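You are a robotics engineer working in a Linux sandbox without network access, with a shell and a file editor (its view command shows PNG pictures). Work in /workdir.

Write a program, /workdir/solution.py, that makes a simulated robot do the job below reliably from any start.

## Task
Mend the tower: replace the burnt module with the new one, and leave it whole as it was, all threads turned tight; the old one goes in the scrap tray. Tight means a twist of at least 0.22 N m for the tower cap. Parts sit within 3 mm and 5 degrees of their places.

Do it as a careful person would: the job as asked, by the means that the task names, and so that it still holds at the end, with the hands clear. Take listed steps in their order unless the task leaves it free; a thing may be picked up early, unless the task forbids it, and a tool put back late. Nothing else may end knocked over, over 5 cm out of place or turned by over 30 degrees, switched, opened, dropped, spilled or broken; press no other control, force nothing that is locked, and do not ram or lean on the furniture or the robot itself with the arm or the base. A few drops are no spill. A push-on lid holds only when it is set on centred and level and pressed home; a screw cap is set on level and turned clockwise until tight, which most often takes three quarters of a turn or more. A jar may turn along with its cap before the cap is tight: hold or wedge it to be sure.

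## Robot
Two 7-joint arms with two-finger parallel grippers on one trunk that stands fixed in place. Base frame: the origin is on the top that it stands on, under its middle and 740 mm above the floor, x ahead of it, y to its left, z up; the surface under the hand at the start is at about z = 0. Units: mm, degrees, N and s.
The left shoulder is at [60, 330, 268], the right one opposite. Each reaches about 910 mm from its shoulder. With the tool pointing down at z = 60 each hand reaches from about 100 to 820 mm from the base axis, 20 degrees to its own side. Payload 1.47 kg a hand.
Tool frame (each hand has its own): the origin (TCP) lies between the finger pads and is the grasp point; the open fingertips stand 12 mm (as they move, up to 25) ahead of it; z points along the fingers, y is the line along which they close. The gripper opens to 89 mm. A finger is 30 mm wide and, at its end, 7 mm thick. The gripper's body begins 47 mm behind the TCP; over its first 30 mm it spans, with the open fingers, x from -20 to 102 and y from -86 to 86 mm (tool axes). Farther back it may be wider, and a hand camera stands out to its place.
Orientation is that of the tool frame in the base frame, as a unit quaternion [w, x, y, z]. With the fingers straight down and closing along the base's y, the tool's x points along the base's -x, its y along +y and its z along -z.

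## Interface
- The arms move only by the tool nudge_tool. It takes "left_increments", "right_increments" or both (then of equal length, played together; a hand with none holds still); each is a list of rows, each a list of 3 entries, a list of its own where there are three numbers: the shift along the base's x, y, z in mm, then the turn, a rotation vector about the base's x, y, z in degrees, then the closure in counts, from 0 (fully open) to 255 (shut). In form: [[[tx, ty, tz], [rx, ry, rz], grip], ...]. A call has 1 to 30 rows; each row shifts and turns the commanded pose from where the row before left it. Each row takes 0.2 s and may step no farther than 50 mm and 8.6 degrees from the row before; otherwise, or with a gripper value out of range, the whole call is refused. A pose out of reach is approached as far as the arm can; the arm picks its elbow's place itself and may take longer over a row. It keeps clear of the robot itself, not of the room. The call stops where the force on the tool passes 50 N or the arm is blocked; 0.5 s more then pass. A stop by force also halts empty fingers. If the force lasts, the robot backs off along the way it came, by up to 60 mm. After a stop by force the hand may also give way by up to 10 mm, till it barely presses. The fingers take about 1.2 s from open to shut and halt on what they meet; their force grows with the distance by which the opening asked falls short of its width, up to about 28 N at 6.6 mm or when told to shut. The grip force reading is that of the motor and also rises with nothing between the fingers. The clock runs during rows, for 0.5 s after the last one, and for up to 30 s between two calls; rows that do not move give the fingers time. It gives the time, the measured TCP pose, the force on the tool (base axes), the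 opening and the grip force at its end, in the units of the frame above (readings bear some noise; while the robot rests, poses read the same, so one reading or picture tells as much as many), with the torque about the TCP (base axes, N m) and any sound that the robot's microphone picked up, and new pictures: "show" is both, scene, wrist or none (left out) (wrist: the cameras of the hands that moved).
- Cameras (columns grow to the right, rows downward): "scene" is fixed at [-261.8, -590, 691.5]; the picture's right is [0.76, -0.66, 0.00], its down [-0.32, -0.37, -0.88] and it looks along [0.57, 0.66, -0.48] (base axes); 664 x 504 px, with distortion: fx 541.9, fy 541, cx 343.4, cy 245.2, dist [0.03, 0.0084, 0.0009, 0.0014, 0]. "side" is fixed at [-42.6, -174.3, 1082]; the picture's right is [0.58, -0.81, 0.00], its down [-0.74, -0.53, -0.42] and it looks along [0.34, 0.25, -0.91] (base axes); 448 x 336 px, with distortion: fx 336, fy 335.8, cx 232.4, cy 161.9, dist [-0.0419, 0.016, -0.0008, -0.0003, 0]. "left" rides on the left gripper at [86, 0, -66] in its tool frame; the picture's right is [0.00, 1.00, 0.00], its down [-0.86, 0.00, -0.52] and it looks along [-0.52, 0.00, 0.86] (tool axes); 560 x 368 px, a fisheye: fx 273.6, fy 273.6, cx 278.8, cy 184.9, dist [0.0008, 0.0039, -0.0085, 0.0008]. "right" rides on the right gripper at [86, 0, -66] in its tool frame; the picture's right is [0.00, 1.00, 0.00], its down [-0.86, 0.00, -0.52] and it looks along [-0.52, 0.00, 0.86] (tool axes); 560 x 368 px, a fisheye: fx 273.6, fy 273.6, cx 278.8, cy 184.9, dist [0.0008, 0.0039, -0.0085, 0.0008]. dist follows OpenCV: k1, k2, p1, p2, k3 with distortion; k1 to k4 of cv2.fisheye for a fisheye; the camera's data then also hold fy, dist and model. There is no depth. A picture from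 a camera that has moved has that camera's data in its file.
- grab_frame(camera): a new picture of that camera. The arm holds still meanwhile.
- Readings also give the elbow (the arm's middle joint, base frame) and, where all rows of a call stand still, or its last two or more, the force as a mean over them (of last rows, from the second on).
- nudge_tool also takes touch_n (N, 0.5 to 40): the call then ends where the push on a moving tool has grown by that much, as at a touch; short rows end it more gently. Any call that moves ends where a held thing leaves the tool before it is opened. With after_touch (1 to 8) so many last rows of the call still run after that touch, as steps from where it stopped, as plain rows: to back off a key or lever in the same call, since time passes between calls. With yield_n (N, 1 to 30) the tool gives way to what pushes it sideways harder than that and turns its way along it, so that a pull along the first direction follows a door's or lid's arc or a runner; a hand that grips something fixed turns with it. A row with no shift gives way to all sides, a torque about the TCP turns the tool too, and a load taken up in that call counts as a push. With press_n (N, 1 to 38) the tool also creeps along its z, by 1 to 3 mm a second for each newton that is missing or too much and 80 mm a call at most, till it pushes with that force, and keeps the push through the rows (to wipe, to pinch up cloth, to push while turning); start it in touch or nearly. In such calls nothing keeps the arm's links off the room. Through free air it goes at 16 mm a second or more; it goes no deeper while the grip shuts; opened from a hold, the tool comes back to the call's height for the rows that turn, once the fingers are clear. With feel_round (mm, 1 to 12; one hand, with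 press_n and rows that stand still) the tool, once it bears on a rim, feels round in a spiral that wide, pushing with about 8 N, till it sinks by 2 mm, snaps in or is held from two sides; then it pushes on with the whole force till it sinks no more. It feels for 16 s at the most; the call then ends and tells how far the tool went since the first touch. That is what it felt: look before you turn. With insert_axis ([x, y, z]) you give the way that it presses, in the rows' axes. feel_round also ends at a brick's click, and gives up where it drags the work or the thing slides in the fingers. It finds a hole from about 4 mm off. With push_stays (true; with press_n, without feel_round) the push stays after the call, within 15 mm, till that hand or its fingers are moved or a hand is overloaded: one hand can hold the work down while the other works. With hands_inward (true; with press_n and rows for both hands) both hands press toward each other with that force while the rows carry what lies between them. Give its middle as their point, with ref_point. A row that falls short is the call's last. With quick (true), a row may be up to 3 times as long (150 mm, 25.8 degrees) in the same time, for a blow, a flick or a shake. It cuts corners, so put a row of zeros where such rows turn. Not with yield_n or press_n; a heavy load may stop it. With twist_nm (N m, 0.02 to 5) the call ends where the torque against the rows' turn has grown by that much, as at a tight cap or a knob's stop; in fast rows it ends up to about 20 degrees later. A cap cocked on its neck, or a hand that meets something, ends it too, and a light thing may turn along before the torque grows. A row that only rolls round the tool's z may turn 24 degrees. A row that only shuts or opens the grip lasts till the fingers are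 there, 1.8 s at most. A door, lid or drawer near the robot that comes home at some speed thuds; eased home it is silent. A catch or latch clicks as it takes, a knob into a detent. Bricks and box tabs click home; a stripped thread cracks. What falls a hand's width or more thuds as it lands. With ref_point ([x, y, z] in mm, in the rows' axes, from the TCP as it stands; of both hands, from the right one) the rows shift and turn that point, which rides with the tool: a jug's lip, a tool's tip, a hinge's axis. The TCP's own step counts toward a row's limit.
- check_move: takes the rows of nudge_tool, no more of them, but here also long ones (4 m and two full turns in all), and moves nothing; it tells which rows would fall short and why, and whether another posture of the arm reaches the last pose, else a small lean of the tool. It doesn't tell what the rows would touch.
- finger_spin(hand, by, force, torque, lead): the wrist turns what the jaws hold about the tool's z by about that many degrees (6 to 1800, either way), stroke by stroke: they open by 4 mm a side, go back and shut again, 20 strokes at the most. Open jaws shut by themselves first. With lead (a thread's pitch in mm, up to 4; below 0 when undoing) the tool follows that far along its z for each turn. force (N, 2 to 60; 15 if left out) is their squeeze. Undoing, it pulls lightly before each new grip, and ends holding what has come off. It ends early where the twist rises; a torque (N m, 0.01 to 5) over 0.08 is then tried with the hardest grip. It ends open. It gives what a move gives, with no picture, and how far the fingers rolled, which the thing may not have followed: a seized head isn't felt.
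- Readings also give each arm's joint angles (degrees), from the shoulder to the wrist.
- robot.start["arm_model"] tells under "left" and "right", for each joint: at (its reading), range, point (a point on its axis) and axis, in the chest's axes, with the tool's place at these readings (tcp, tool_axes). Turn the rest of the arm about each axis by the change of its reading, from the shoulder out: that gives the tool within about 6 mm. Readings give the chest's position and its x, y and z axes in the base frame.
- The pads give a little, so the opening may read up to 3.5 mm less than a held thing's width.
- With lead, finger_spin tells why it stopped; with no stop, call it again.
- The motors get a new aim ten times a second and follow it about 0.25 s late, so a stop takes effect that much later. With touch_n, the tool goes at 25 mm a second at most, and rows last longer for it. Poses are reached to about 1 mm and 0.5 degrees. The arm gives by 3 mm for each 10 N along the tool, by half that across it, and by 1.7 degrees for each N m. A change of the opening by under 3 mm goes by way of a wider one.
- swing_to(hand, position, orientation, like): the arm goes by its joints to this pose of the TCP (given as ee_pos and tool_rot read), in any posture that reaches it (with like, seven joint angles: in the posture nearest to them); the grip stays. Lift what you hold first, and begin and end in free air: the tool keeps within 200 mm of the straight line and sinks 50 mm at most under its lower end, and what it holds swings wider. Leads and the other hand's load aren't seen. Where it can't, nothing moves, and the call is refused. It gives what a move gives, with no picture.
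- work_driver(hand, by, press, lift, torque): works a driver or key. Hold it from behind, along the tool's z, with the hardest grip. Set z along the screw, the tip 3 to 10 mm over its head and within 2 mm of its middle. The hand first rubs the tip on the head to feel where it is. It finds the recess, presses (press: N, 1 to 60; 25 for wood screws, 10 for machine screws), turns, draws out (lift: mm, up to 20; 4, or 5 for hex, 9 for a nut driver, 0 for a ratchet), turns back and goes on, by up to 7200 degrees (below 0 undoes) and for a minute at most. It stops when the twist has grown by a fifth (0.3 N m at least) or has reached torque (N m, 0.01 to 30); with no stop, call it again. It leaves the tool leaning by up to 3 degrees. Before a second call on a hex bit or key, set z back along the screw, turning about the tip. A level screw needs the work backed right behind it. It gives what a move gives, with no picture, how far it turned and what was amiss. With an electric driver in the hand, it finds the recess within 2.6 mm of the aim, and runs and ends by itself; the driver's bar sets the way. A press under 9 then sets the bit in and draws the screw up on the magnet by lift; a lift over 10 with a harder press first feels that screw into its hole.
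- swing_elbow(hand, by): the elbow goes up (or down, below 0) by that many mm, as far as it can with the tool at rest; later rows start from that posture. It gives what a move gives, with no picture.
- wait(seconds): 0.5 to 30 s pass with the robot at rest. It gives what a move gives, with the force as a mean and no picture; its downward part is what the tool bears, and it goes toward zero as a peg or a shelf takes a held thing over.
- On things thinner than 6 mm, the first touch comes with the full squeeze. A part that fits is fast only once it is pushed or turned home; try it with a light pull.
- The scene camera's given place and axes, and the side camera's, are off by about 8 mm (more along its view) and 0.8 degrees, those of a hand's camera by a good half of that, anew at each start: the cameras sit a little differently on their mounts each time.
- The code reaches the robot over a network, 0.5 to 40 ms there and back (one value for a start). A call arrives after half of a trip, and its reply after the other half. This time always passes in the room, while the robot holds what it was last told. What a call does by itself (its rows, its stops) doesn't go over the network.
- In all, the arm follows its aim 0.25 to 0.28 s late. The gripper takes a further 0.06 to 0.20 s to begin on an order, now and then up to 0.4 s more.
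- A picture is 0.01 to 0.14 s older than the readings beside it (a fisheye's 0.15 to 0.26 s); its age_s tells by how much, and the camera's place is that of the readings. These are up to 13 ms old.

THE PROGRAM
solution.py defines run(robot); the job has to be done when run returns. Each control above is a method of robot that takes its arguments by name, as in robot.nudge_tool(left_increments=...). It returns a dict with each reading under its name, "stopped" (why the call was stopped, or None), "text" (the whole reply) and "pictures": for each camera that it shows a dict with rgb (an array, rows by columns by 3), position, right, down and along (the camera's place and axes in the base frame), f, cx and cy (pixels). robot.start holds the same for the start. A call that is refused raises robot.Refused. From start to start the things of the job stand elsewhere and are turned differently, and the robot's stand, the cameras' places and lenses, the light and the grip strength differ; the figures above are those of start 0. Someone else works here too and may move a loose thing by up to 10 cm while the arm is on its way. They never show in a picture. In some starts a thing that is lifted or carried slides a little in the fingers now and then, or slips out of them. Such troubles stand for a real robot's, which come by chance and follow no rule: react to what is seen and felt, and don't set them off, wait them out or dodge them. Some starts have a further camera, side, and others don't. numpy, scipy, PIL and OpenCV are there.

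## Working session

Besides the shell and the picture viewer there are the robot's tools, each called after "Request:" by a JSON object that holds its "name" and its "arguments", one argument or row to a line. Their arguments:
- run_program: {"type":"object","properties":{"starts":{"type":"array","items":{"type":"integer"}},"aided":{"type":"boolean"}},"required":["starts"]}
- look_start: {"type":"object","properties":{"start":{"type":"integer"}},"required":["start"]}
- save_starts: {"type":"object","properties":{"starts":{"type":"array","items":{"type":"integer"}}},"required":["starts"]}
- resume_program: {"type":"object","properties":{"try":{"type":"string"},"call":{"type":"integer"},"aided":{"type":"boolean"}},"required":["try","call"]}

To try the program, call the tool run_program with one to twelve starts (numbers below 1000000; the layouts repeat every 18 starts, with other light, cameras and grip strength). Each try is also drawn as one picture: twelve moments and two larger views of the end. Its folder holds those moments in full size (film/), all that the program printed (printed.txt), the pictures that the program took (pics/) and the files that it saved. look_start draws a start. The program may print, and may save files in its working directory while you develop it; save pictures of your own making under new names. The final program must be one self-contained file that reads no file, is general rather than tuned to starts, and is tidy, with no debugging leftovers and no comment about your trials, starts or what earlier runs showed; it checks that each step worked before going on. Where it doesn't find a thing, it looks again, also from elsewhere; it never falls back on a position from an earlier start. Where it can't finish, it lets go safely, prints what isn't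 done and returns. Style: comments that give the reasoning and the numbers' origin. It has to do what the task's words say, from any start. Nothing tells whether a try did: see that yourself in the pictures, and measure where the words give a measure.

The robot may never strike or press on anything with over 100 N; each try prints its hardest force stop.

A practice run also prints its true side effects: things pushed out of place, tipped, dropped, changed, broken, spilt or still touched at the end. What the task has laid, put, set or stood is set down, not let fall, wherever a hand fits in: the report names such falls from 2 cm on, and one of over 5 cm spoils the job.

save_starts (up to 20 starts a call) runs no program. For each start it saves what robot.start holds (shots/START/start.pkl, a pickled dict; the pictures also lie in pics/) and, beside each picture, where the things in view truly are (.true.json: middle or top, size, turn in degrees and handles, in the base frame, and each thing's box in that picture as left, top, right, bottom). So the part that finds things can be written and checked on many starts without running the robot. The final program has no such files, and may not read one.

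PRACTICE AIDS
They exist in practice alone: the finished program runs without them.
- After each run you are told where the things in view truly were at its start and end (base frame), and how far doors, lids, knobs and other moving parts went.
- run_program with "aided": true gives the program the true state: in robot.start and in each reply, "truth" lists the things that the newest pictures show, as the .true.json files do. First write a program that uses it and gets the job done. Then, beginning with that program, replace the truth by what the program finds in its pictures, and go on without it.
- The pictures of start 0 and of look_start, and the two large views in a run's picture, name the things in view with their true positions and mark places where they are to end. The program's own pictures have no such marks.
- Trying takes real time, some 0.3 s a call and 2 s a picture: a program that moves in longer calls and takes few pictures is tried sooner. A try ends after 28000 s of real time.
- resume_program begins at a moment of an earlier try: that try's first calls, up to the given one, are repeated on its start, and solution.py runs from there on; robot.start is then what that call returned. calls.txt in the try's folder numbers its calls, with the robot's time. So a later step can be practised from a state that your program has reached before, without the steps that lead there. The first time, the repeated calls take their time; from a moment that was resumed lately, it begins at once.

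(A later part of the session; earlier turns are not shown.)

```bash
        def passable(postures):
            # Out of a tight place the gap has to grow; the fingers never tip much beyond level.
            tcp, tool = arm.forward(postures)[:2]
            opening_up = end_gaps - 3 + 0.1 * np.linalg.norm(tcp[:, None] - end_tcps, axis=2)
            need = np.minimum(self.TRAVEL_GAP, opening_up.min(1))
            return ((self.gaps(arm, postures, arm.load, obstacles=obstacles) > need)
                    & (tool[:, 2, 2] < -0.3) & (tcp[:, 2] > min(70, *end_tcps[:, 2] - 5)))

        nodes, checked = ends, {}
        for spread in (0, 12, 25, 40, 60, 60):
            lengths = self.travel(nodes[:, None], nodes) + 15
            for _ in range(150):  # edges are only checked once a shortest way wants them
                for edge in (edge for edge, clear in checked.items() if not clear):
                    lengths[edge] = lengths[edge[::-1]] = 0
                distances, following = dijkstra(lengths, indices=1, return_predecessors=True)
                if np.isinf(distances[0]):
                    break
                way = [0]
                while way[-1] != 1:
                    way.append(following[way[-1]])
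                for edge in zip(way, way[1:]):
                    if edge not in checked:
                        checked[edge] = passable(self.between(*nodes[list(edge)], 2.0)).all()
                    if not checked[edge]:
                        break
                else:
                    return nodes[way]
            lifted = np.vstack([arm.solve(ends, end_tcps + lift * UP, end_tools, 10)[0]
                                for lift in (60, 130, 220, 320)])
            blend = self.random.random((60, 1))
            mixed = (blend * self.random.choice(lifted, 60) + self.random.normal(0, spread + 8, (60, 7))
                     + (1 - blend) * self.random.choice(lifted, 60))
            fresh = mixed if spread else np.vstack([lifted, mixed])
            nodes = np.vstack([nodes, fresh[(arm.slack(fresh) > 8) & passable(fresh)]])
        raise Retry(f"the {arm.side} arm found no clear route")

    def standing(self, arm):
        return arm.balls(arm.posture[None])[0]

    def drive(self, arm, goal):
        arm.clear_height = 0.0
        for posture in self.route(arm, goal, self.standing(self.other(arm)))[1:]:
            arm.swing(posture)

    def make_way(self, arm, needed, wanted):
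        """Fold an idle arm away from the balls that the other one needs, or would like, to pass."""
        reach = self.random.uniform([180, -180, 380, -90], [450, 180, 600, 90], (150, 4))
        positions = at_height(arm.shoulder, 0) + reach[:, :1] * toward(reach[:, 1]) + reach[:, 2:3] * UP
        orientations = hand_axes(reach[:, 1] + 180 + reach[:, 3])
        moving = self.standing(arm)[np.sum(arm.link_of < 2):]
        for balls, gap in ((wanted, 110), (wanted, 60), (needed, 60), (needed, 35), (needed, 15)):
            if gap_between(moving, balls) > min(gap, 60):
                return
            rest = self.plan(arm, positions[:, None], orientations[:, None],
                             obstacles=balls + [0, 0, 0, gap])
            if rest:
                self.drive(arm, rest.postures[0])
                return
        raise Retry(f"the {arm.side} arm cannot get out of the way")

    def swept(self, arm, postures, load):
        """The balls of many postures, thinned out to the largest in each 40 mm cube."""
        balls = arm.balls(postures, load).reshape(-1, 4)
        balls = balls[np.argsort(-balls[:, 3])]
        return balls[np.unique(balls[:, :3] // 40, axis=0, return_index=True)[1]]

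    def arrive(self, station):
        """Bring an arm to the first pose of a station, with the other arm out of its way."""
        arm = station.arm
        way = self.route(arm, station.postures[0])
        passed = np.vstack([self.between(a, b, 15.0) for a, b in zip(way, way[1:])])
        needed = self.swept(arm, station.postures, station.load)
        self.make_way(self.other(arm), needed, np.vstack([needed, self.swept(arm, passed, arm.load)]))
        self.drive(arm, station.postures[0])
        arm.clear_height = station.positions[0, 2]
        if len(station.positions) > 1 and not arm.can_follow(station.positions, station.orientations):
            raise Retry(f"the {arm.side} arm would fall short from this posture")

    def viewpoint(self, arm, point, aims, used):
        """A station that has a point at one of the aims (tool frame), from a side not yet used."""
        headings = np.arange(0, 360, 15.0)
        apart = np.abs((headings[:, None] - np.array(used) + 180) % 360 - 180).min(1, initial=110)
        for aim in np.array(aims, float):
            orientations = np.vstack([hand_axes(headings, lean) for lean in (0, -20, 20)])
            costs = np.tile((110 - apart) / 25, 3) + np.repeat([0, 0.6, 0.6], len(headings))
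            # Thin balls along the line of sight, up to 190 mm from the point, keep it open.
            lengths = np.arange(120, np.linalg.norm(aim - LENS) - 190, 40)[:, None]
            sight = np.c_[LENS + lengths * unit(aim - LENS), np.full(len(lengths), 5)]
            station = self.plan(arm, (point - orientations @ aim)[:, None], orientations[:, None],
                                costs, sight)
            if station:
                return station
        return None
E
sed -i 's/^from scipy.optimize import least_squares/from scipy.optimize import least_squares\nfrom scipy.sparse.csgraph import dijkstra/; /^import itertools/d' src/a_head.py
cat > src/f_job.py <<'E'

# ------------------------------------------------------------------------------ the job

# An upright hand's palm meets the rod's tip with the TCP at z = 86. To hold the lowest module
# the hand leans by 32 degrees, camera down: the rod then passes beside the gripper's body.
PALM_STOP, LEAN = 86.0, 32.0
TIGHT = 0.38         # well over the 0.22 N m asked, and short of where the fingers slip (0.55)
CAP_LOOSE = THREAD_TURNS * THREAD_PITCH  # how high over its seat the cap rests before it bites
FAR_AIMS = [(-110, 0, 280), (-150, 0, 370), (-190, 0, 450)]  # where a thing looked at lies in the
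CLOSE_AIMS = [(0, 0, 70), (-50, 0, 85), (-110, 0, 110)]      # tool frame; later ones are fallbacks


@dataclass
class Grip:
    """How a part sits in a hand: its foot and axis in the tool frame."""
    part: Part
    foot: np.ndarray
    axis: np.ndarray
    pictured: tuple = None  # foot and axis as the last picture gave them, with the fit's bias
    slid: float = 0.0       # mm or degrees, whichever is more, since it was taken

    @classmethod
    def planned(cls, part, lean):
        # Shut on a part, the fingertips stand 23 mm ahead of the TCP; they must stay above its
        # foot, and the palm above the rod.
        rise = 26.0 if part.colour == DARK else 28.0
        if not lean:
            rise = np.clip(PALM_STOP + 4 - part.seat, rise, 36.0)
        to_tool = hand_axes(0.0, lean).T
        return cls(part, to_tool @ [lean / 8, 0, -rise], to_tool @ UP)

    @property
    def lean(self):
        """The hand's lean that holds the part upright."""
        return float(np.degrees(np.arctan2(-self.axis[0], -self.axis[2])))

    @property
    def balls(self):
        half = self.part.height / 2
        return np.array([[*(self.foot + half * self.axis), np.hypot(RADIUS, half)]])


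class Job:
    def __init__(self, robot):
        self.rig = Rig(robot)
        self.arms = [Arm(self.rig, side) for side in ("left", "right")]
        self.arm = self.arms[0]  # the one at work
        seats = LOWEST_SEAT + MODULE_STEP * np.arange(4)
        self.burnt, self.new = Part("burnt module", GREEN, seats[0]), Part("new module", GREEN, seats[0])
        self.orange, self.red = Part("orange module", ORANGE, seats[1]), Part("red module", RED, seats[2])
        self.cap = Part("cap", DARK, seats[3])
        self.parts = [self.burnt, self.new, self.orange, self.red, self.cap]
        self.new.place = "lost"
        self.tight = False

        # Wherever the robot and the cameras are, with a little air round them, there is no wall.
        body = np.vstack([balls_of(MAST)] + [arm.balls(arm.posture[None])[0] for arm in self.arms])
        inside = (body[:, None, :3] + (body[:, None, 3:] + 40) * toward(np.arange(0, 360, 45.0)))
        cameras = [picture["position"] for picture in robot.start["pictures"].values()]
        self.room = Room(self.parts, np.vstack([inside.reshape(-1, 3), cameras]))
        for ball in body[body[:, 2] < 140]:
            self.room.explain(ball, ball[3] + 15)
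        self.pilot = Pilot(self.arms, self.room)
        self.looks = []  # points looked at, and from which heading

    # -------------------------------------------------------------------------- looking

    def look(self, point, aims=FAR_AIMS, arms=None):
        """A hand camera's picture of a point, from another side than earlier looks there."""
        used = [heading for seen, heading in self.looks if np.linalg.norm(seen - point) < 50][-3:]
        stations = [self.pilot.viewpoint(arm, point, aims, used) for arm in arms or self.arms]
        station = min(filter(None, stations), key=lambda s: s.cost, default=None)
        if station is None:
            raise Retry("no hand can get a view of that place")
        self.pilot.arrive(station)
        view = station.arm.view()
        self.looks.append((point, azimuth_of(view.axes[:, 2])))
        self.room.take_in(view)
        return view

    def fixed_views(self):
        names = [name for name in ("scene", "side") if name in self.rig.robot.start["pictures"]]
        return [View(self.rig.robot.grab_frame(camera=name)["pictures"][name]) for name in names]

    def search(self, name, spot, views=(), near=None):
        """Find a thing with a hand camera aimed at it. spot(view) gives a score and a place.

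        Hints from the given and the fixed pictures are followed up first, then the least seen
        parts of the table. Gives the place and the picture that showed it.
        """
        tried = []
        for attempt in range(12):
            if attempt % 3 == 1:  # the arms have moved since, and may have uncovered it
                views = [*views, *self.fixed_views()]
            hints = [hint for hint in map(spot, views) if hint[0] > 0.25] + [(0.45, near)]
            hints = [(score - 0.3 * sum(flat_distance(point, t) < 60 for t in tried), point)
                     for score, point in hints if point is not None]
            score, point = max(hints, key=lambda hint: hint[0], default=(0, None))
            point = at_height(point if score > 0.1 else self.least_seen(tried), 20)
            tried.append(point)
            try:
                views = [*views[-8:], self.look(point)]
            except Retry:
                continue
            score, place = spot(views[-1])
            if score > 0.6 and flat_distance(place, point) < 130:
                return place, views[-1]
        raise Trouble(f"the {name} cannot be found")

    def least_seen(self, tried):
        """The place on the table within reach that is farthest from where a hand has looked."""
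        cells = FLOOR[ndimage.binary_closing(self.room.bare, iterations=20)]
        cells = cells[np.min([flat_distance(cells, arm.shoulder) for arm in self.arms], 0) < 650]
        bases = [arm.shoulder for arm in self.arms]
        if not len(cells):
            raise Trouble("the table cannot be seen")
        apart = np.min([flat_distance(cells, point) for point in tried + bases], 0)
        return cells[np.argmax(np.minimum(apart, 300) - 0.2 * flat_distance(cells, [0, 0]))]

    def spot_part(self, view, part, near=None):
        """The best place for a part standing upright on the table or in the tray, with a score."""
        others = [other.centre for other in self.parts if other.place in ("table", "tray")
                  and other is not part] + [self.room.tower]
        found = [(0.0, None)]
        for point in patches(view, part.colour, part.height / 2 + 3):
            in_tray = self.in_tray(point)
            if (min(flat_distance(others, point)) > 35 and (in_tray or table_around(view, point, 42) > 0.3)
                    and (near is None or flat_distance(point, near) < 150)):
                foot = at_height(point, TRAY_FLOOR * in_tray)
                foot = fit_pose([view], part.shape, foot, UP, (part.colour, DARK), LEVEL)[0]
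                found.append((likeness(view, part.shape, foot, UP, part.colour), foot))
        return max(found, key=lambda item: item[0])

    def in_tray(self, point):
        room = self.room
        return room.tray is not None and box_distance(point - room.tray, room.tray_yaw) < -10

    def spot_tray(self, view):
        scores = tray_scores(view)
        best = np.unravel_index(np.argmax(scores), scores.shape)
        return scores[best], np.r_[FLOOR[best[1:]][:2], TRAY_YAWS[best[0]]]

    def note_tray(self, place):
        self.room.tray, self.room.tray_yaw = at_height(place, 0), place[2]
        self.room.explain(place, np.hypot(*TRAY_SIZE[:2]) / 2)

    def note_tower(self, foot):
        self.room.tower = foot
        self.room.explain(foot, PLATE_RADIUS)
        for part in self.on_rod():
            part.foot, part.axis = at_height(foot, part.seat), UP

    def note_part(self, part, foot, axis=UP):
        part.foot, part.axis = foot, axis
        part.place = "tray" if self.in_tray(part.centre) else "table"
        self.room.explain(part.centre, RADIUS + 10)

    def on_rod(self):
        return [part for part in self.parts if part.place == "rod"]

    def survey(self):
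        """Find the things, and see the table round them from several sides."""
        for arm in self.arms:  # up and away from whatever stands unseen below
            arm.closure, arm.clear_height = OPEN, Room.TALLEST + 70
            arm.go(at_height(arm.position, max(arm.position[2], arm.clear_height)))
        views = [View(picture) for picture in self.rig.robot.start["pictures"].values()]
        for view in views:
            self.room.take_in(view)
        shape = stack_shape(self.on_rod())
        foot, view = self.search("tower", lambda v: spot_tower(v, shape), views)
        self.note_tower(foot)
        views += [view] + [self.persist(self.look, at_height(foot, 20)) for _ in range(2)]
        self.note_tray(self.search("scrap tray", self.spot_tray, views)[0])
        self.note_part(self.new, self.search(self.new.name, lambda v: self.spot_part(v, self.new), views)[0])

    def calibrate(self, arm, part):
        """Measure a hand camera's mount, and with it exactly where the part or its tower stands."""
        on_rod = part.place == "rod"
        shape, foot = (stack_shape(self.on_rod()), self.room.tower) if on_rod else (part.shape, part.foot)
        colours = [band[3] for band in shape]
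        views = [self.look(at_height(foot, 120 if on_rod else 25), CLOSE_AIMS, [arm]) for _ in range(4)]
        guess = np.mean([fit_pose([v], shape, foot, UP, colours, LEVEL, doubt=16)[0] for v in views], 0)
        mount, foot, share = fit_mount(views, shape, guess, colours)
        dbg('calib', arm.side, mount, foot, share)
        if share < 0.5:
            part.place = "rod" if on_rod else "lost"
            raise Retry("the close pictures do not agree with each other")
        arm.mount = mount
        if on_rod:
            self.note_tower(foot)
        else:
            self.note_part(part, foot)

    def refresh(self, part):
        """Look at a loose part from where the hand is; tells how far it is from where it was."""
        view, before = self.arm.view(), part.foot
        score, foot = self.spot_part(view, part, before)
        dbg('refresh', part.name, score, foot, before)
        if score < 0.7:
            part.place = "lost"
            raise Retry(f"the {part.name} does not stand where it was")
        self.note_part(part, foot)
        return flat_distance(foot, before)

    def find_again(self, part):
        self.note_part(part, self.search(part.name, lambda v: self.spot_part(v, part), near=part.foot)[0])

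    def check_grip(self):
        """Make sure that the hand still has its part, and follow the part if it has slid.

        Flat pads leave a cylinder three ways to move: along the tool's x and z, and about its y.
        """
        arm, grip = self.arm, self.arm.grip
        part, view = grip.part, self.arm.view()
        self.check_hold()
        tcp, axes = arm.position, arm.orientation
        foot, axis = grip.pictured or (grip.foot, grip.axis)
        seen_foot, seen_axis, share = fit_pose(
            [view], part.shape, tcp + axes @ foot, axes @ axis, (part.colour, DARK), axes.T, axes.T[1:2],
            doubt=8 if grip.pictured else 3)
        seen_foot, seen_axis = (seen_foot - tcp) @ axes, seen_axis @ axes
        slid = max(np.linalg.norm(seen_foot - foot), angle(seen_axis, axis))
        dbg('grip', part.name, 'dfoot', seen_foot - foot, 'dang', angle(seen_axis, axis), 'share', share, 'open', arm.read('opening'))
        if grip.pictured and slid > 1:
            grip.foot, grip.axis = grip.foot + seen_foot - foot, unit(grip.axis + seen_axis - axis)
            grip.slid += slid
        if not grip.pictured or slid > 1:
            grip.pictured = seen_foot, seen_axis

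    def check_hold(self):
        arm, part = self.arm, self.arm.grip.part
        part.foot = arm.position + arm.orientation @ arm.grip.foot
        if not arm.holds_part():
            part.place, arm.grip = "lost", None
            raise Retry(f"the {part.name} is not in the fingers")

    # -------------------------------------------------------------------------- planning

    def station(self, arm, grip, place, feet, costs=0.0):
        """How an arm can go straight down with a grip till the foot is at one of some points."""
        part = grip.part
        if place == "rod" and part is self.cap:
            return self.stroke_station(arm, grip)
        if place == "rod" and grip.lean < LEAN - 6 and feet[0][2] + grip.foot[2] < PALM_STOP:
            return None
        headings = np.arange(0, 360, 10.0 if len(feet) == 1 else 30.0)
        orientations = np.tile(hand_axes(headings, grip.lean), (len(feet), 1, 1))
        lowest = np.repeat(feet, len(headings), 0) - orientations @ grip.foot
        depth = ROD_TOP + 35 - feet[0][2] if place == "rod" else 65
        lifts = np.linspace(depth, 0, 2 + int(depth / 35))[:, None] * UP
        return self.pilot.plan(arm, lowest[:, None] + lifts, np.repeat(orientations[:, None], len(lifts), 1),
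                               np.repeat(np.broadcast_to(costs, len(feet)), len(headings)), grip.balls,
                               ignored=(part, "tower") if place == "rod" else (part,))

    def stroke_station(self, arm, grip):
        """Down onto the cap and clockwise from there, for as long a stroke as there is room."""
        headings = np.arange(0, 360, 10.0)
        for sweep in (240, 180, 120, 90, 60):
            turns = np.r_[0, np.arange(0, sweep + 1, 30.0), sweep]
            heights = np.r_[ROD_TOP + 35, np.full(len(turns) - 2, self.cap.seat), ROD_TOP + 35]
            positions = self.room.tower + (heights + grip.foot[2])[:, None] * UP
            orientations = np.stack([hand_axes(headings - angle_) for angle_ in turns], 1)
            station = self.pilot.plan(arm, np.tile(positions, (len(headings), 1, 1)), orientations,
                                      120 / sweep, ignored=("tower",))
            if station and (station.cost < 5.5 or sweep < 120):
                return station
        return None

    def free_spots(self, near, count):
        """Places of bare table with room round them, the best first, and what speaks against each."""
        room = self.room
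        cells = FLOOR[::8, ::8].reshape(-1, 3)
        space = ndimage.distance_transform_edt(room.bare)[::8, ::8].ravel() * CELL
        space = np.min([space, box_distance(cells - room.tray, room.tray_yaw)]
                       + [flat_distance(cells, middle) - radius for middle, radius, _ in room.posts(())], 0)
        costs = flat_distance(cells, near) / 250 + np.maximum(110 - space, 0) / 30
        best = [i for i in np.argsort(costs) if space[i] > RADIUS + 15][:count]
        if not best:
            raise Trouble("there is no free place on the table")
        return cells[best], costs[best]

    def destination(self, arm, grip, goal):
        room = self.room
        if goal == "rod":
            return self.station(arm, grip, goal, [at_height(room.tower, grip.part.seat)])
        if goal == "tray":  # the middle, or 20 mm from it
            offsets = np.vstack([np.zeros(3), 20 * toward(room.tray_yaw + np.arange(0, 360, 90.0))])
            return self.station(arm, grip, goal, room.tray + TRAY_FLOOR * UP + offsets, [0, 1, 1, 1, 1])
        return self.station(arm, grip, goal, *self.free_spots(grip.part.foot, 12))

    def ways(self, part):
        """The arms and grips that a part can be handled with, the arm at work first."""
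        return [(arm, Grip.planned(part, lean)) for arm in (self.arm, self.pilot.other(self.arm))
                for lean in ((0,) if part is self.cap else (0, LEAN))]

    def choose_arm(self):
        """Begin with the arm that has the least trouble with the hardest places."""
        def trouble(arm):
            low = Grip.planned(self.new, LEAN)
            stations = [self.destination(arm, Grip.planned(self.cap, 0), "rod"),
                        self.destination(arm, low, "rod"), self.destination(arm, low, "tray"),
                        self.station(arm, low, "table", [self.new.foot])]
            dbg('arm', arm.side, [s and round(s.cost, 1) for s in stations])
            return sum(min(s.cost, worst) if s else worst for s, worst in zip(stations, (30, 30, 7, 7)))
        self.arm = min(self.arms, key=trouble)

    def handover(self, grip, goal):
        """Where to set a part down so that another grip, or the other hand, can take it on."""
        part = grip.part
        onward = [way for way in self.ways(part) if self.destination(*way, goal)]
        if not onward:
            return self.destination(self.arm, grip, "table")
        for spot in self.free_spots(self.room.tray if goal == "tray" else self.room.tower, 60)[0][::3]:
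            here = self.station(self.arm, grip, "table", [spot])
            if here and here.cost < 6 and any(
                    (there := self.station(*way, "table", [spot])) and there.cost < 6 for way in onward):
                return here
        return None

    # -------------------------------------------------------------------------- handling

    def persist(self, step, *arguments):
        """Run a step; after a setback free the hands and try afresh."""
        for _ in range(10):
            try:
                return step(*arguments)
            except Retry as setback:
                print(f"Trying again: {setback}.")
                self.recover()
        raise Trouble("ten attempts at one step failed")

    def recover(self):
        for arm in self.arms:
            if arm.grip and not arm.holds_part():
                arm.grip.part.foot = arm.position + arm.orientation @ arm.grip.foot
                arm.grip.part.place, arm.grip = "lost", None
            if not arm.grip:
                arm.set_fingers(OPEN)
            arm.rise()

    def bring(self, part, goal):
        """Get a part from wherever it is to the "table", the "tray" or its seat on the "rod"."""
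        for _ in range(8):
            if part.place == "lost":
                self.find_again(part)
            if part.place == "hand":
                self.put(goal)
            elif part.place != goal or goal == "rod" and not self.seated(part):
                self.take(part, goal)
            else:
                return
        raise Retry(f"the {part.name} has been moved about without getting there")

    def seated(self, part):
        return self.tight if part is self.cap else abs(part.foot[2] - part.seat) < 2

    def take(self, part, goal):
        """Pick a part up, if possible in a way that also serves to put it where it is to go."""
        options = []
        for arm, grip in self.ways(part):
            station = self.station(arm, grip, part.place, [part.foot])
            if station:
                onward = self.destination(arm, grip, goal)
                options.append((station.cost + (onward.cost if onward else 12) + grip.lean / LEAN
                                + 2 * (arm is not self.arm), station, grip))
                dbg('way', part.name, arm.side, grip.lean, station.cost, onward and onward.cost)
                if options[-1][0] < 9:  # good enough
                    break
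        if not options:
            self.look(at_height(part.foot, 20))  # it may be only unseen space that is in the way
            raise Retry(f"no hand can get at the {part.name}")
        _, station, grip = min(options, key=lambda option: option[0])
        arm = self.arm = station.arm
        if arm.mount is None:
            self.calibrate(arm, part)
            return
        self.pilot.arrive(station)
        if part is self.cap and part.place == "rod":
            self.unscrew(station, grip)
        else:
            self.grasp(station.orientations[0], grip)
        self.check_grip()
        stopped = arm.rise()
        self.check_hold()
        if stopped:
            raise Retry(f"the {part.name} caught as it was lifted")

    def grasp(self, orientation, grip):
        arm, part = self.arm, grip.part
        loose = part.place != "rod"
        if loose and self.refresh(part) > 20:
            raise Retry(f"the {part.name} has moved")
        target = part.foot - orientation @ grip.foot
        arm.settle(at_height(target, arm.clear_height - 15), orientation, 1.5)
        if arm.lower(arm.position[2] - target[2]):
            raise Retry(f"the hand met something on its way down to the {part.name}")
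        if loose and self.refresh(part) > 6:
            raise Retry(f"the {part.name} has moved")
        arm.settle(target, orientation, 0.5)
        axes = arm.orientation
        # The pads centre the part and stand it along themselves; the rest stays as it was.
        foot = target + orientation @ grip.foot
        grip.foot, grip.axis = (foot - arm.position) @ axes * [1, 0, 1], unit(UP @ axes * [1, 0, 1])
        arm.set_fingers(SHUT)
        arm.grip, part.place = grip, "hand"

    def put(self, goal):
        arm, grip = self.arm, self.arm.grip
        part = grip.part
        self.check_grip()
        if goal == "rod" and grip.slid > (3 if part is self.cap else 6):
            goal = "table"  # to be taken anew
        station = self.destination(arm, grip, goal)
        if station is None:
            station, goal = self.handover(grip, goal), "table"
        if station is None:
            raise Retry(f"there is no place in reach for the {part.name}")
        heading, foot = azimuth_of(-station.orientations[0, :, 0]), station.positions[-1] + station.orientations[-1] @ grip.foot
        self.pilot.arrive(station)
        slid = grip.slid
        self.check_grip()
        if grip.slid > slid + 3:
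            return
        orientation = hand_axes(heading, grip.lean)
        if goal != "rod":
            self.set_down(foot, orientation)
        elif part is self.cap:
            self.screw_on(station, orientation)
        else:
            self.slide_on(orientation)

    def foot_height(self):
        self.check_hold()
        return self.arm.grip.part.foot[2]

    def let_go(self, place):
        arm, part = self.arm, self.arm.grip.part
        arm.set_fingers(AJAR if place == "tray" else OPEN)
        arm.grip, part.place, part.axis = None, place, UP
        arm.rise()
        arm.set_fingers(OPEN)

    def set_down(self, foot, orientation):
        arm, part = self.arm, self.arm.grip.part
        arm.settle(foot + 50 * UP - orientation @ arm.grip.foot, orientation, 2.0)
        touched = arm.lower(self.foot_height() - foot[2], beyond=8, touch=4)
        dbg('set down', part.name, self.foot_height(), arm.read('ft_force'))
        if self.foot_height() > foot[2] + 6 or not touched:
            self.room.bare &= flat_distance(FLOOR, foot) > 60
            raise Retry(f"the {part.name} did not come to rest at the height expected")
        self.let_go("tray" if self.in_tray(foot) else "table")
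        self.refresh(part)

    def find_rod(self, orientation, depth):
        """Lower the held part over the rod's tip till its foot is down to a height.

        The bore leaves about 1 mm of play; with a greater error the hand feels for it.
        """
        arm, part = self.arm, self.arm.grip.part
        arm.settle(at_height(self.room.tower, ROD_TOP + 3) - orientation @ arm.grip.foot, orientation)
        self.foot_height(); dbg('over rod', part.foot - self.room.tower)
        arm.lower(0, beyond=self.foot_height() - depth + 6, touch=4)
        self.foot_height(); dbg('on rod', part.foot - self.room.tower, arm.read('ft_force'))
        for _ in range(2):
            if self.foot_height() > depth:
                arm.play([np.zeros(6)] * 2, press_n=6, feel_round=5, insert_axis=[0, 0, -1])
                self.foot_height(); dbg('felt', part.foot - self.room.tower, self.rig.reading['text'][-300:])
        if self.foot_height() > depth:
            arm.grip.slid = np.inf
            raise Retry(f"the {part.name} did not go over the rod")

    def slide_on(self, orientation):
        arm, part = self.arm, self.arm.grip.part
        self.find_rod(orientation, 113)  # a bore that is off catches at 127, or under the thread at 118
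        line = arm.position
        for _ in range(6):
            touched = arm.lower(self.foot_height() - part.seat, beyond=6, touch=5)
            self.foot_height(); dbg('slide', part.foot - self.room.tower, arm.read('ft_force'), bool(touched))
            if self.foot_height() < part.seat + 2:
                break
            arm.go(at_height(line, arm.position[2] + 2))  # it binds: ease it and go on
        if self.foot_height() > part.seat + 8:
            arm.grip.slid = np.inf
            raise Retry(f"the {part.name} does not slide down the rod")
        self.let_go("rod")
        self.check_seat(part)

    def check_seat(self, part):
        view = self.arm.view()
        foot = at_height(self.room.tower, part.seat)
        part.foot, _, share = fit_pose([view], part.shape, foot, UP, (part.colour,), UP[None], doubt=5)
        dbg('seat', part.name, part.foot[2] - part.seat, share)
        if share < 0.4:
            part.place = "lost"

    # -------------------------------------------------------------------------- the thread

    def regrip_cap(self, orientation, back, foot):
        """Let go of the cap, turn back, and take it again, centred, with its foot at a height."""
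        arm = self.arm
        arm.set_fingers(AJAR)
        if back:
            arm.roll(back)
        arm.settle(at_height(self.room.tower, foot + Grip.planned(self.cap, 0).foot[2]), orientation, 0.7)
        arm.set_fingers(SHUT)
        if not arm.holds_part():
            self.cap.place = "lost"
            raise Retry("the cap is not in the fingers")

    def unscrew(self, station, grip):
        """Turn the cap anticlockwise stroke by stroke, till a light pull lifts it."""
        arm, cap, sweep = self.arm, self.cap, 30.0 * (len(station.positions) - 3)
        self.tight = False
        if arm.lower(arm.position[2] - cap.foot[2] - grip.foot[2]):
            raise Retry("the hand met something on its way down to the cap")
        turned = sweep
        for _ in range(int(360 * (THREAD_TURNS + 3) / sweep)):
            self.regrip_cap(station.orientations[-1], -turned, cap.foot[2])
            turned = arm.roll(sweep, THREAD_PITCH)
            cap.foot[2] = min(cap.foot[2] + turned / 360 * THREAD_PITCH, cap.seat + CAP_LOOSE + 0.2)
            dbg('undo', turned, cap.foot[2], arm.position, arm.read('ft_force'), arm.posture)
            if cap.foot[2] > cap.seat + CAP_LOOSE + 0.1 and not arm.go(arm.position + 14 * UP, pace=1.5, touch_n=8):
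                arm.grip, cap.place = grip, "hand"
                return
        raise Trouble("the cap does not come off")

    def screw_on(self, station, orientation):
        """Set the cap on its thread and turn it clockwise, stroke by stroke, till it is tight."""
        arm, cap, sweep = self.arm, self.cap, 30.0 * (len(station.positions) - 3)
        idle = arm.twist(4)
        self.find_rod(orientation, cap.seat + CAP_LOOSE + 2)
        arm.grip, cap.place, cap.axis = None, "rod", UP
        cap.foot = at_height(self.room.tower, cap.seat + CAP_LOOSE)
        total = turned = 0.0
        snug = False
        while total < 360 * (THREAD_TURNS + 2) and not self.tight:
            if total:
                self.regrip_cap(station.orientations[0], turned, cap.foot[2])
            if snug:  # from here the twist grows by 0.016 N m a degree: go on in small steps
                turned = 0.0
                for _ in range(12):
                    turned += arm.roll(-5)
                    dbg('  step', turned, arm.twist() - idle)
                    self.tight = arm.twist() - idle > TIGHT - 0.05 and arm.twist(4) - idle > TIGHT
                    if self.tight:
                        break
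            else:
                turned = arm.roll(-sweep, THREAD_PITCH, twist_nm=0.15)
            snug = self.rig.reading["stopped"] or arm.twist() - idle > 0.15
            total += max(turned, 5)
            cap.foot[2] = max(cap.seat + CAP_LOOSE - total / 360 * THREAD_PITCH, cap.seat)
            dbg('do up', turned, total, arm.twist() - idle, arm.position, arm.read('ft_force'), self.rig.reading['stopped'])
        arm.set_fingers(OPEN)
        arm.rise()
        self.check_seat(cap)
        # A cap that binds early, or stands high, is cocked; it comes off again for a fresh start.
        self.tight &= total > 360 * (THREAD_TURNS - 1) and cap.foot[2] < cap.seat + 2


def run(robot):
    job = Job(robot)
    steps = [("find the tower, the new module and the scrap tray", job.survey, ()),
             ("choose an arm", job.choose_arm, ()),
             ("unscrew the cap", job.bring, (job.cap, "table")),
             ("take off the red module", job.bring, (job.red, "table")),
             ("take off the orange module", job.bring, (job.orange, "table")),
             ("put the burnt module in the scrap tray", job.bring, (job.burnt, "tray")),
             ("fit the new module", job.bring, (job.new, "rod")),
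             ("put the orange module back", job.bring, (job.orange, "rod")),
             ("put the red module back", job.bring, (job.red, "rod")),
             ("screw the cap on tight", job.bring, (job.cap, "rod"))]
    for index, (name, step, arguments) in enumerate(steps):
        try:
            dbg('==', name)
            job.persist(step, *arguments)
        except (Trouble, Retry) as trouble:
            print(f"Stopped: {trouble}. Not done: {'; '.join(s[0] for s in steps[index:])}.")
            return
    print("The tower is mended.")
E
cat > dev/dbg.py <<'E'


# ---- development only
import pickle as _pk, time as _time, traceback as _tb
np.set_printoptions(suppress=True, precision=2, linewidth=200)
_S = {'t': 0, 'n': 0, 'calls': 0, 'truth': None}
def dbg(*a):
    with open('log.txt', 'a') as f:
        print(f"[{_S['calls']} {_S['t']:.0f}s]", *[round(float(x), 2) if isinstance(x, (float, np.floating)) else x for x in a], file=f)
class _Spy:
    def __init__(s, r): s._r = r; s.start = r.start; s.Refused = r.Refused
    def __getattr__(s, name):
        def f(**kw):
            _S['calls'] += 1
            try: r = getattr(s._r, name)(**kw)
            except s.Refused as x:
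                dbg('REFUSED', name, str(kw)[:300], x); raise
            _S['t'] = r.get('time_s', _S['t'])
            if r.get('truth'): _S['truth'] = r['truth']
            st = r.get('stopped')
            if st and 'as was asked' not in st and 'amount asked' not in st: dbg('STOP', name, st)
            if 'short' in r['text'] or 'out of reach' in r['text']: dbg('SHORT', name, [l for l in r['text'].split('\n') if 'short' in l or 'out of reach' in l])
            for l in r['text'].split('\n'):
                if 'sound' in l or 'heard' in l or 'thud' in l: dbg('SOUND', l)
            if name == 'swing_to':
                e = np.abs(np.array(r[kw['hand'] + '_joint angles']) - kw['like']).max()
                dbg('  swing', kw['hand'], np.round(kw['position']), np.round(kw['like']), 'off %.0f' % e if e > 4 else '')
            return r
        return f
_view = Arm.view
def _v(self):
    v = _view(self)
    _pk.dump(dict(call=_S['calls'], side=self.side, given=v.given, mount=self.mount, tcp=self.position, R=self.orientation, truth=_S['truth'],
                  grip=self.grip and (self.grip.part.name, self.grip.foot, self.grip.axis, self.grip.pictured)), open('views.pkl', 'ab'))
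    return v
Arm.view = _v
_print = print
def print(*a, **k):
    _print(*a, **k)
    if 'file' not in k: dbg('PRINT', *a)
_run = run
_init = Job.__init__
def _i(self, r): _init(self, r); _S['job'] = self
Job.__init__ = _i
def run(robot):
    t0 = _time.time(); c0 = _time.process_time()
    try: _run(_Spy(robot))
    finally:
        r = _S['job'].room
        _pk.dump(dict(bare=r.bare, explained=r.explained, unseen=np.packbits(r.unseen), inside=r.inside, tower=r.tower, tray=r.tray, tray_yaw=r.tray_yaw), open('room.pkl', 'wb'))
        _print('sim %.0f s, %d calls, real %.0f s, cpu %.0f s' % (_S['t'], _S['calls'], _time.time() - t0, _time.process_time() - c0))
E
cat > build.sh <<'E'
#!/bin/bash
# build.sh dev [extra] | final
cd /workdir
if [ "$1" = dev ]; then cat src/*.py dev/dbg.py $2 > solution.py
else cat src/*.py | grep -v "dbg(" > solution.py; fi
python3 -m py_compile solution.py && wc -l solution.py
E
chmod +x build.sh; ./build.sh dev; echo "def dbg(*a): print(*a)" >> dev/ld.py; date
```

```text
1553 solution.py
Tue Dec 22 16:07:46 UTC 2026
```

Request:
{"name": "run_program", "arguments": {
  "starts": [3],
  "aided": true
}}

```text
start 3: the program ran to its end; ended at 347 s after 223 calls; force stops 0; side effects: none; picture: runs/011_start3/film.png
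truly, at the start (base frame, mm): new module middle [240.0, -63.0, 19.0], turned 133.0 degrees; orange module middle [260.0, 200.0, 72.0], turned -90.0 degrees; red module middle [260.0, 200.0, 104.0], turned -90.0 degrees; tower cap middle [260.0, 200.0, 128.0], turned -90.0 degrees; burnt module middle [260.0, 200.0, 41.0], turned -90.0 degrees; scrap top [250.0, 490.0, 4.0], turned -90.0 degrees; tower leaflet middle [572.0, 321.0, 133.0], turned -104.0 degrees; scrap tray middle [250.0, 490.0, 15.0], turned -90.0 degrees
truly, at the end (base frame, mm): new module middle [240.0, -63.0, 19.0], turned 133.0 degrees; orange module middle [381.0, -80.0, 19.0], turned -133.0 degrees; red module middle [140.0, 79.0, 19.0], turned 80.0 degrees; tower cap middle [300.0, 40.0, 11.0], turned 75.0 degrees; burnt module middle [260.0, 500.0, 23.0], turned 10.0 degrees; scrap top [250.0, 490.0, 4.0], turned -90.0 degrees
Trying again: the red module does not stand where it was.
Trying again: the burnt module does not stand where it was.
Stopped: the burnt module cannot be found. Not done: put the burnt module in the scrap tray; fit the new module; put the orange module back; put the red module back; screw the cap on tight.
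sim 347 s, 223 calls, real 331 s, cpu 24 s
```

```bash
cd /workdir && wc -l src/* && cat runs/011_start3/log.txt | cut -c1-220; ls runs/011_start3/pics | grep png | tr '\n' ' '
```

```text
   89 src/a_head.py
  327 src/b_see.py
  103 src/c_body.py
   79 src/d_room.py
  325 src/e_arm.py
  579 src/f_job.py
 1502 total
[0 0s] == find the tower, the new module and the scrap tray
[3 5s]   swing right [345. -85. 421.] [  12.   -3.   27.   86.    3.  113. -107.] off 17
[4 7s]   swing right [ 384. -322.  432.] [-48. -33.  31. 107.  17. 101. -69.] 
[5 10s]   swing left [354. 251. 360.] [-21. -38.  24. 125.  15.  90.  28.] 
[6 11s]   swing left [354. 251. 300.] [-20. -39.  26. 135.  16.  81.  28.] 
[9 15s]   swing left [261.  94. 300.] [ 40. -34.   7. 135.   4.  78. -45.] 
[12 19s]   swing left [422. 330. 479.] [108. -52. -45.  86. -45. 127.  -9.] 
[13 20s]   swing right [387. -17. 397.] [-50. -35.  70.  93.  26.  95. -87.] 
[14 22s]   swing right [155. 233. 300.] [ -51.  -37.  108.   79.   35.   88. -105.] 
[17 26s]   swing left [352. 458. 466.] [ 94. -67. -33.  93. -49. 138. -15.] off 11
[18 31s]   swing right [255. 286. 245.] [-63. -34. 120.  92.  45.  57. 135.] 
[21 37s]   swing right [ 466. -162.  427.] [-100.    8.  128.   89.   -6.   96.   -6.] off 9
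[22 38s]   swing left [316. 133. 451.] [ 95. -38. -30. 107. -25. 102. -59.] 
[23 40s]   swing left [129. -69. 300.] [106. -16. -23. 120.  -6.  75. -94.] 
[25 42s] == choose an arm
[25 42s] arm left [np.float64(3.9), np.float64(1.8), np.float64(4.2), np.float64(2.3)]
[25 42s] arm right [np.float64(2.7), np.float64(2.0), np.float64(9.3), np.float64(2.5)]
[25 42s] == unscrew the cap
[25 42s] way cap left 0.0 3.89 3.03
[26 45s]   swing left [261. 204. 190.] [ 96. -77. -48. 157. -47.  93. -71.] 
[29 52s]   swing left [261. 204. 190.] [100. -81. -49. 157. -49.  96. 142.] off 5
[32 56s]   swing left [261. 204. 190.] [110. -93. -51. 155. -54. 108.  45.] 
[35 62s]   swing left [261. 204. 190.] [  99.  -81.  -49.  157.  -49.   96. -143.] 
[37 64s] calib left [ 1.62 -0.13 -4.08 -0.75  0.41  0.21] [260.01 199.93   0.  ] 0.78
[37 64s] way cap left 0.0 3.54 3.13
[38 68s]   swing left [207. 159. 316.] [ 86. -61. -21. 144. -18.  91.  -7.] 
[39 70s]   swing left [260. 200. 193.] [ 61. -53. -25. 160. -21.  71.  63.] 
[45 81s] undo 240.38 118.67 [259.5 199.8 144.1] [-1.6  1.1 -0.4] [ 56.5 -47.7 -24.7 166.9 -21.   59.8  60.6]
[49 90s] undo 240.17 119.33 [259.7 200.1 144.8] [-0.4 -2.4 -2. ] [ 56.9 -48.  -25.2 166.8 -21.3  60.   60.1]
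[53 100s] undo 240.32 120.0 [259.7 200.1 147.4] [-0.2 -1.7 -3.2] [ 57.2 -47.9 -25.5 166.2 -21.   60.8  60.1]
[58 110s] undo 240.61 120.67 [259.4 199.8 146.1] [ 0.8  6.1 -0.1] [ 57.5 -48.4 -25.5 166.7 -21.9  60.4  61.6]
[63 122s] undo 240.27 121.34 [260.1 200.1 146.7] [ 3.1 -4.4 -3.1] [ 57.9 -48.1 -25.9 166.2 -21.9  60.8  61.3]
[67 131s] undo 240.51 122.01 [260.2 200.1 149.1] [-0.8  4.1  1.6] [ 57.3 -48.2 -25.9 165.9 -20.9  61.1  60.3]
[72 142s] undo 239.93 122.2 [259.7 200.1 148.6] [ 0.   0.3 -0.6] [ 58.6 -48.2 -26.4 165.8 -22.1  61.6  61.3]
[75 146s] grip cap dfoot [-0.15 -0.04 -0.15] dang 0.47 share 0.56 open 48.3
[78 148s] grip cap dfoot [ 0.04 -0.03 -0.15] dang 1.32 share 0.54 open 48.3
[79 150s]   swing left [253. 149. 278.] [ 67. -46. -17. 145. -13.  80.  34.] 
[80 151s]   swing left [300.  40.  91.] [ 55.  -3.  -5. 146.  -1.  39.  -9.] 
[83 153s] grip cap dfoot [ 2.81 -0.02  0.03] dang 0.02 share 0.44 open 48.3
[85 158s] set down cap 0.07 [ 0.3 -0.2  0.4]
[89 162s] refresh cap 0.95 [300.04  39.9    0.  ] [299.81  40.14   0.07]
[89 162s] == take off the red module
[89 162s] way red module left 0.0 2.61 2.96
[90 164s]   swing left [260. 200. 195.] [104. -83. -49. 155. -50.  99. -85.] 
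[98 174s] grip red module dfoot [ 1.02  0.05 -1.84] dang 1.4 share 0.75 open 49.3
[101 178s] grip red module dfoot [ 0.06  0.01 -0.08] dang 0.02 share 0.74 open 49.3
[102 181s]   swing left [250. 132. 248.] [120. -78. -51. 142. -41.  97.  20.] off 5
[103 184s]   swing left [140.  80.  93.] [138. -70. -70. 162. -65.  76. 121.] off 6
[106 185s] grip red module dfoot [-0.02 -0.1  -0.13] dang 0.44 share 0.72 open 49.3
[108 190s] set down red module 0.2 [-0.6  0.  -0.3]
[112 195s] refresh red module 0.68 [140.29  78.63   0.  ] [140.31  79.1    0.2 ]
[112 195s] PRINT Trying again: the red module does not stand where it was.
[113 196s]   swing left [236. 134. 300.] [126. -72. -40. 137. -40. 106. 129.] off 7
[118 201s]   swing left [139. -32. 300.] [144. -38. -50. 124. -28.  83.  14.] off 5
[120 202s] == take off the orange module
[120 202s] way orange module left 0.0 2.45 3.23
[121 204s]   swing left [260. 200. 203.] [105. -84. -48. 154. -49. 101. -24.] 
[127 213s] grip orange module dfoot [ 0.74  0.01 -1.9 ] dang 1.25 share 0.74 open 49.2
[130 217s] grip orange module dfoot [-0.11  0.01 -0.02] dang 0.19 share 0.84 open 49.2
[131 220s]   swing right [ 447. -292.  415.] [-80. -12.  76.  86.   7. 110. -17.] 
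[132 221s]   swing right [ 331. -328.  542.] [-68. -34.  32.  84.  21. 124. -31.] off 5
[133 223s]   swing left [304.  82. 255.] [ 88. -30. -35. 135. -18.  72. -66.] 
[134 225s]   swing left [380. -80. 102.] [  74.   20.  -23.  115.   11.   47. -105.] 
[137 226s] grip orange module dfoot [-0.01  0.02  0.01] dang 0.16 share 0.81 open 48.9
[139 231s] set down orange module 0.2 [-0.1  0.6  0.1]
[143 235s] refresh orange module 0.88 [380.83 -79.94   0.  ] [380.59 -80.1    0.2 ]
[143 235s] == put the burnt module in the scrap tray
[143 235s] way burnt module left 32.0 2.06 3.59
[144 238s]   swing left [259. 196. 195.] [ 59. -26.  -3. 149. -23.  83. -36.] 
[152 250s] grip burnt module dfoot [ 0.76  0.01 -0.92] dang 1.15 share 0.6 open 49.4
[155 255s] grip burnt module dfoot [-0.32 -0.06  0.2 ] dang 0.14 share 0.68 open 49.4
[156 258s]   swing left [173. 436. 291.] [ 24. -30. -42. 133. -15. 123. -28.] 
[157 260s]   swing left [264. 500.  97.] [ 15.  -4. -43. 144. -18.  69. -16.] 
[160 261s] grip burnt module dfoot [-0.26 -0.05  0.19] dang 0.08 share 0.54 open 49.4
[162 266s] set down burnt module 4.0 [0.3 0.1 0.2]
[167 272s] refresh burnt module 0.18 [260.96 499.99   4.  ] [260.14 499.75   4.  ]
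[167 272s] PRINT Trying again: the burnt module does not stand where it was.
[168 276s]   swing left [246. 467. 262.] [ 23. -22. -40. 129. -19. 108. -10.] 
[169 277s]   swing left [148. 554. 273.] [ 14. -23. -56. 125. -25. 116. -20.] 
[170 278s]   swing left [176. 502. 203.] [ 25.  11. -99. 131.  17. 108.  -3.] 
[171 280s]   swing left [205. 595. 300.] [  43.   63. -135.  133.   39.   99.   15.] 
[176 283s]   swing right [342. -13. 300.] [-43. -47.  65. 113.  42.  91.  -2.] 
[179 288s]   swing right [ 501. -294.  407.] [-101.   13.  116.   93.  -12.   93.   80.] 
[180 290s]   swing left [456. 542. 500.] [  56.   40. -130.   90.   50.  102.   -0.] 
[181 292s]   swing left [526. 166. 404.] [  95.   40. -111.   91.   45.   96.  -18.] 
[182 293s]   swing left [ 265. -147.  300.] [133.  41. -93.  93.  41.  90. -36.] 
[185 299s]   swing left [310. 373. 493.] [ 79. -53. -31.  98. -31. 127.  73.] off 6
[186 302s]   swing right [208.  65. 300.] [-66.  15. 140. 117. -10.  75. -27.] 
[191 306s]   swing left [366. 471. 300.] [  4. -31. -23. 131. -12.  78. -28.] 
[194 311s]   swing right [ 35.  65. 300.] [-40.  22. 141. 121. -14.  76.  76.] 
[197 314s]   swing right [ 356. -121.  508.] [-31.  50. 135.  77. -47. 132. 125.] off 18
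[198 317s]   swing left [285. 258. 287.] [  29.  -33.  -16.  135.    3.   95. -104.] 
[199 318s]   swing left [285. 170. 300.] [  41.  -41.   -4.  140.   -3.   81. -111.] 
[204 322s]   swing right [ 460. -143.  245.] [-36.  52.  97.  99. -49. 110.   6.] 
[207 327s]   swing right [429. -42. 300.] [-38.  50. 108. 104. -47.  95. -91.] 
[210 331s]   swing left [278. 452. 266.] [-11. -34. -11. 139.  -9.  89. -98.] 
[211 333s]   swing left [ 36. 555. 244.] [-63. -27. -18. 138. -15.  97. -84.] 
[212 334s]   swing left [ 30. 595. 300.] [-69. -46. -19. 140. -13.  84. -81.] 
[217 337s]   swing right [ 87.  24. 300.] [ -15.   54.  128.  125.  -40.   93. -130.] 
[220 342s]   swing left [234. 670. 455.] [-81. -14.  14.  93.   3. 100. -85.] 
[221 346s]   swing right [ 93. -29. 300.] [-34.  52. 139. 134. -31.  90.  43.] 
[223 347s] PRINT Stopped: the burnt module cannot be found. Not done: put the burnt module in the scrap tray; fit the new module; put the orange module back; put the red module back; screw the cap on tight.
000_left.png 000_right.png 000_scene.png 000_side.png 010_left.png 013_left.png 019_right.png 025_right.png 031_left.png 035_left.png 039_left.png 043_left.png 047_left.png 096_left.png 100_left.png 105_left.png 112_left.png 122_left.png 126_left.png 131_left.png 138_left.png 141_left.png 142_scene.png 143_side.png 146_left.png 154_left.png 157_left.png 165_left.png 172_left.png 182_left.png 185_left.png 190_left.png 198_left.png 205_left.png 206_scene.png 207_side.png 210_right.png 216_left.png 221_right.png 222_scene.png 223_side.png 226_left.png 229_right.png 234_left.png 235_scene.png 236_side.png 239_right.png 242_right.png 247_left.png 248_scene.png 249_side.png 252_right.png 256_right.png 
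```

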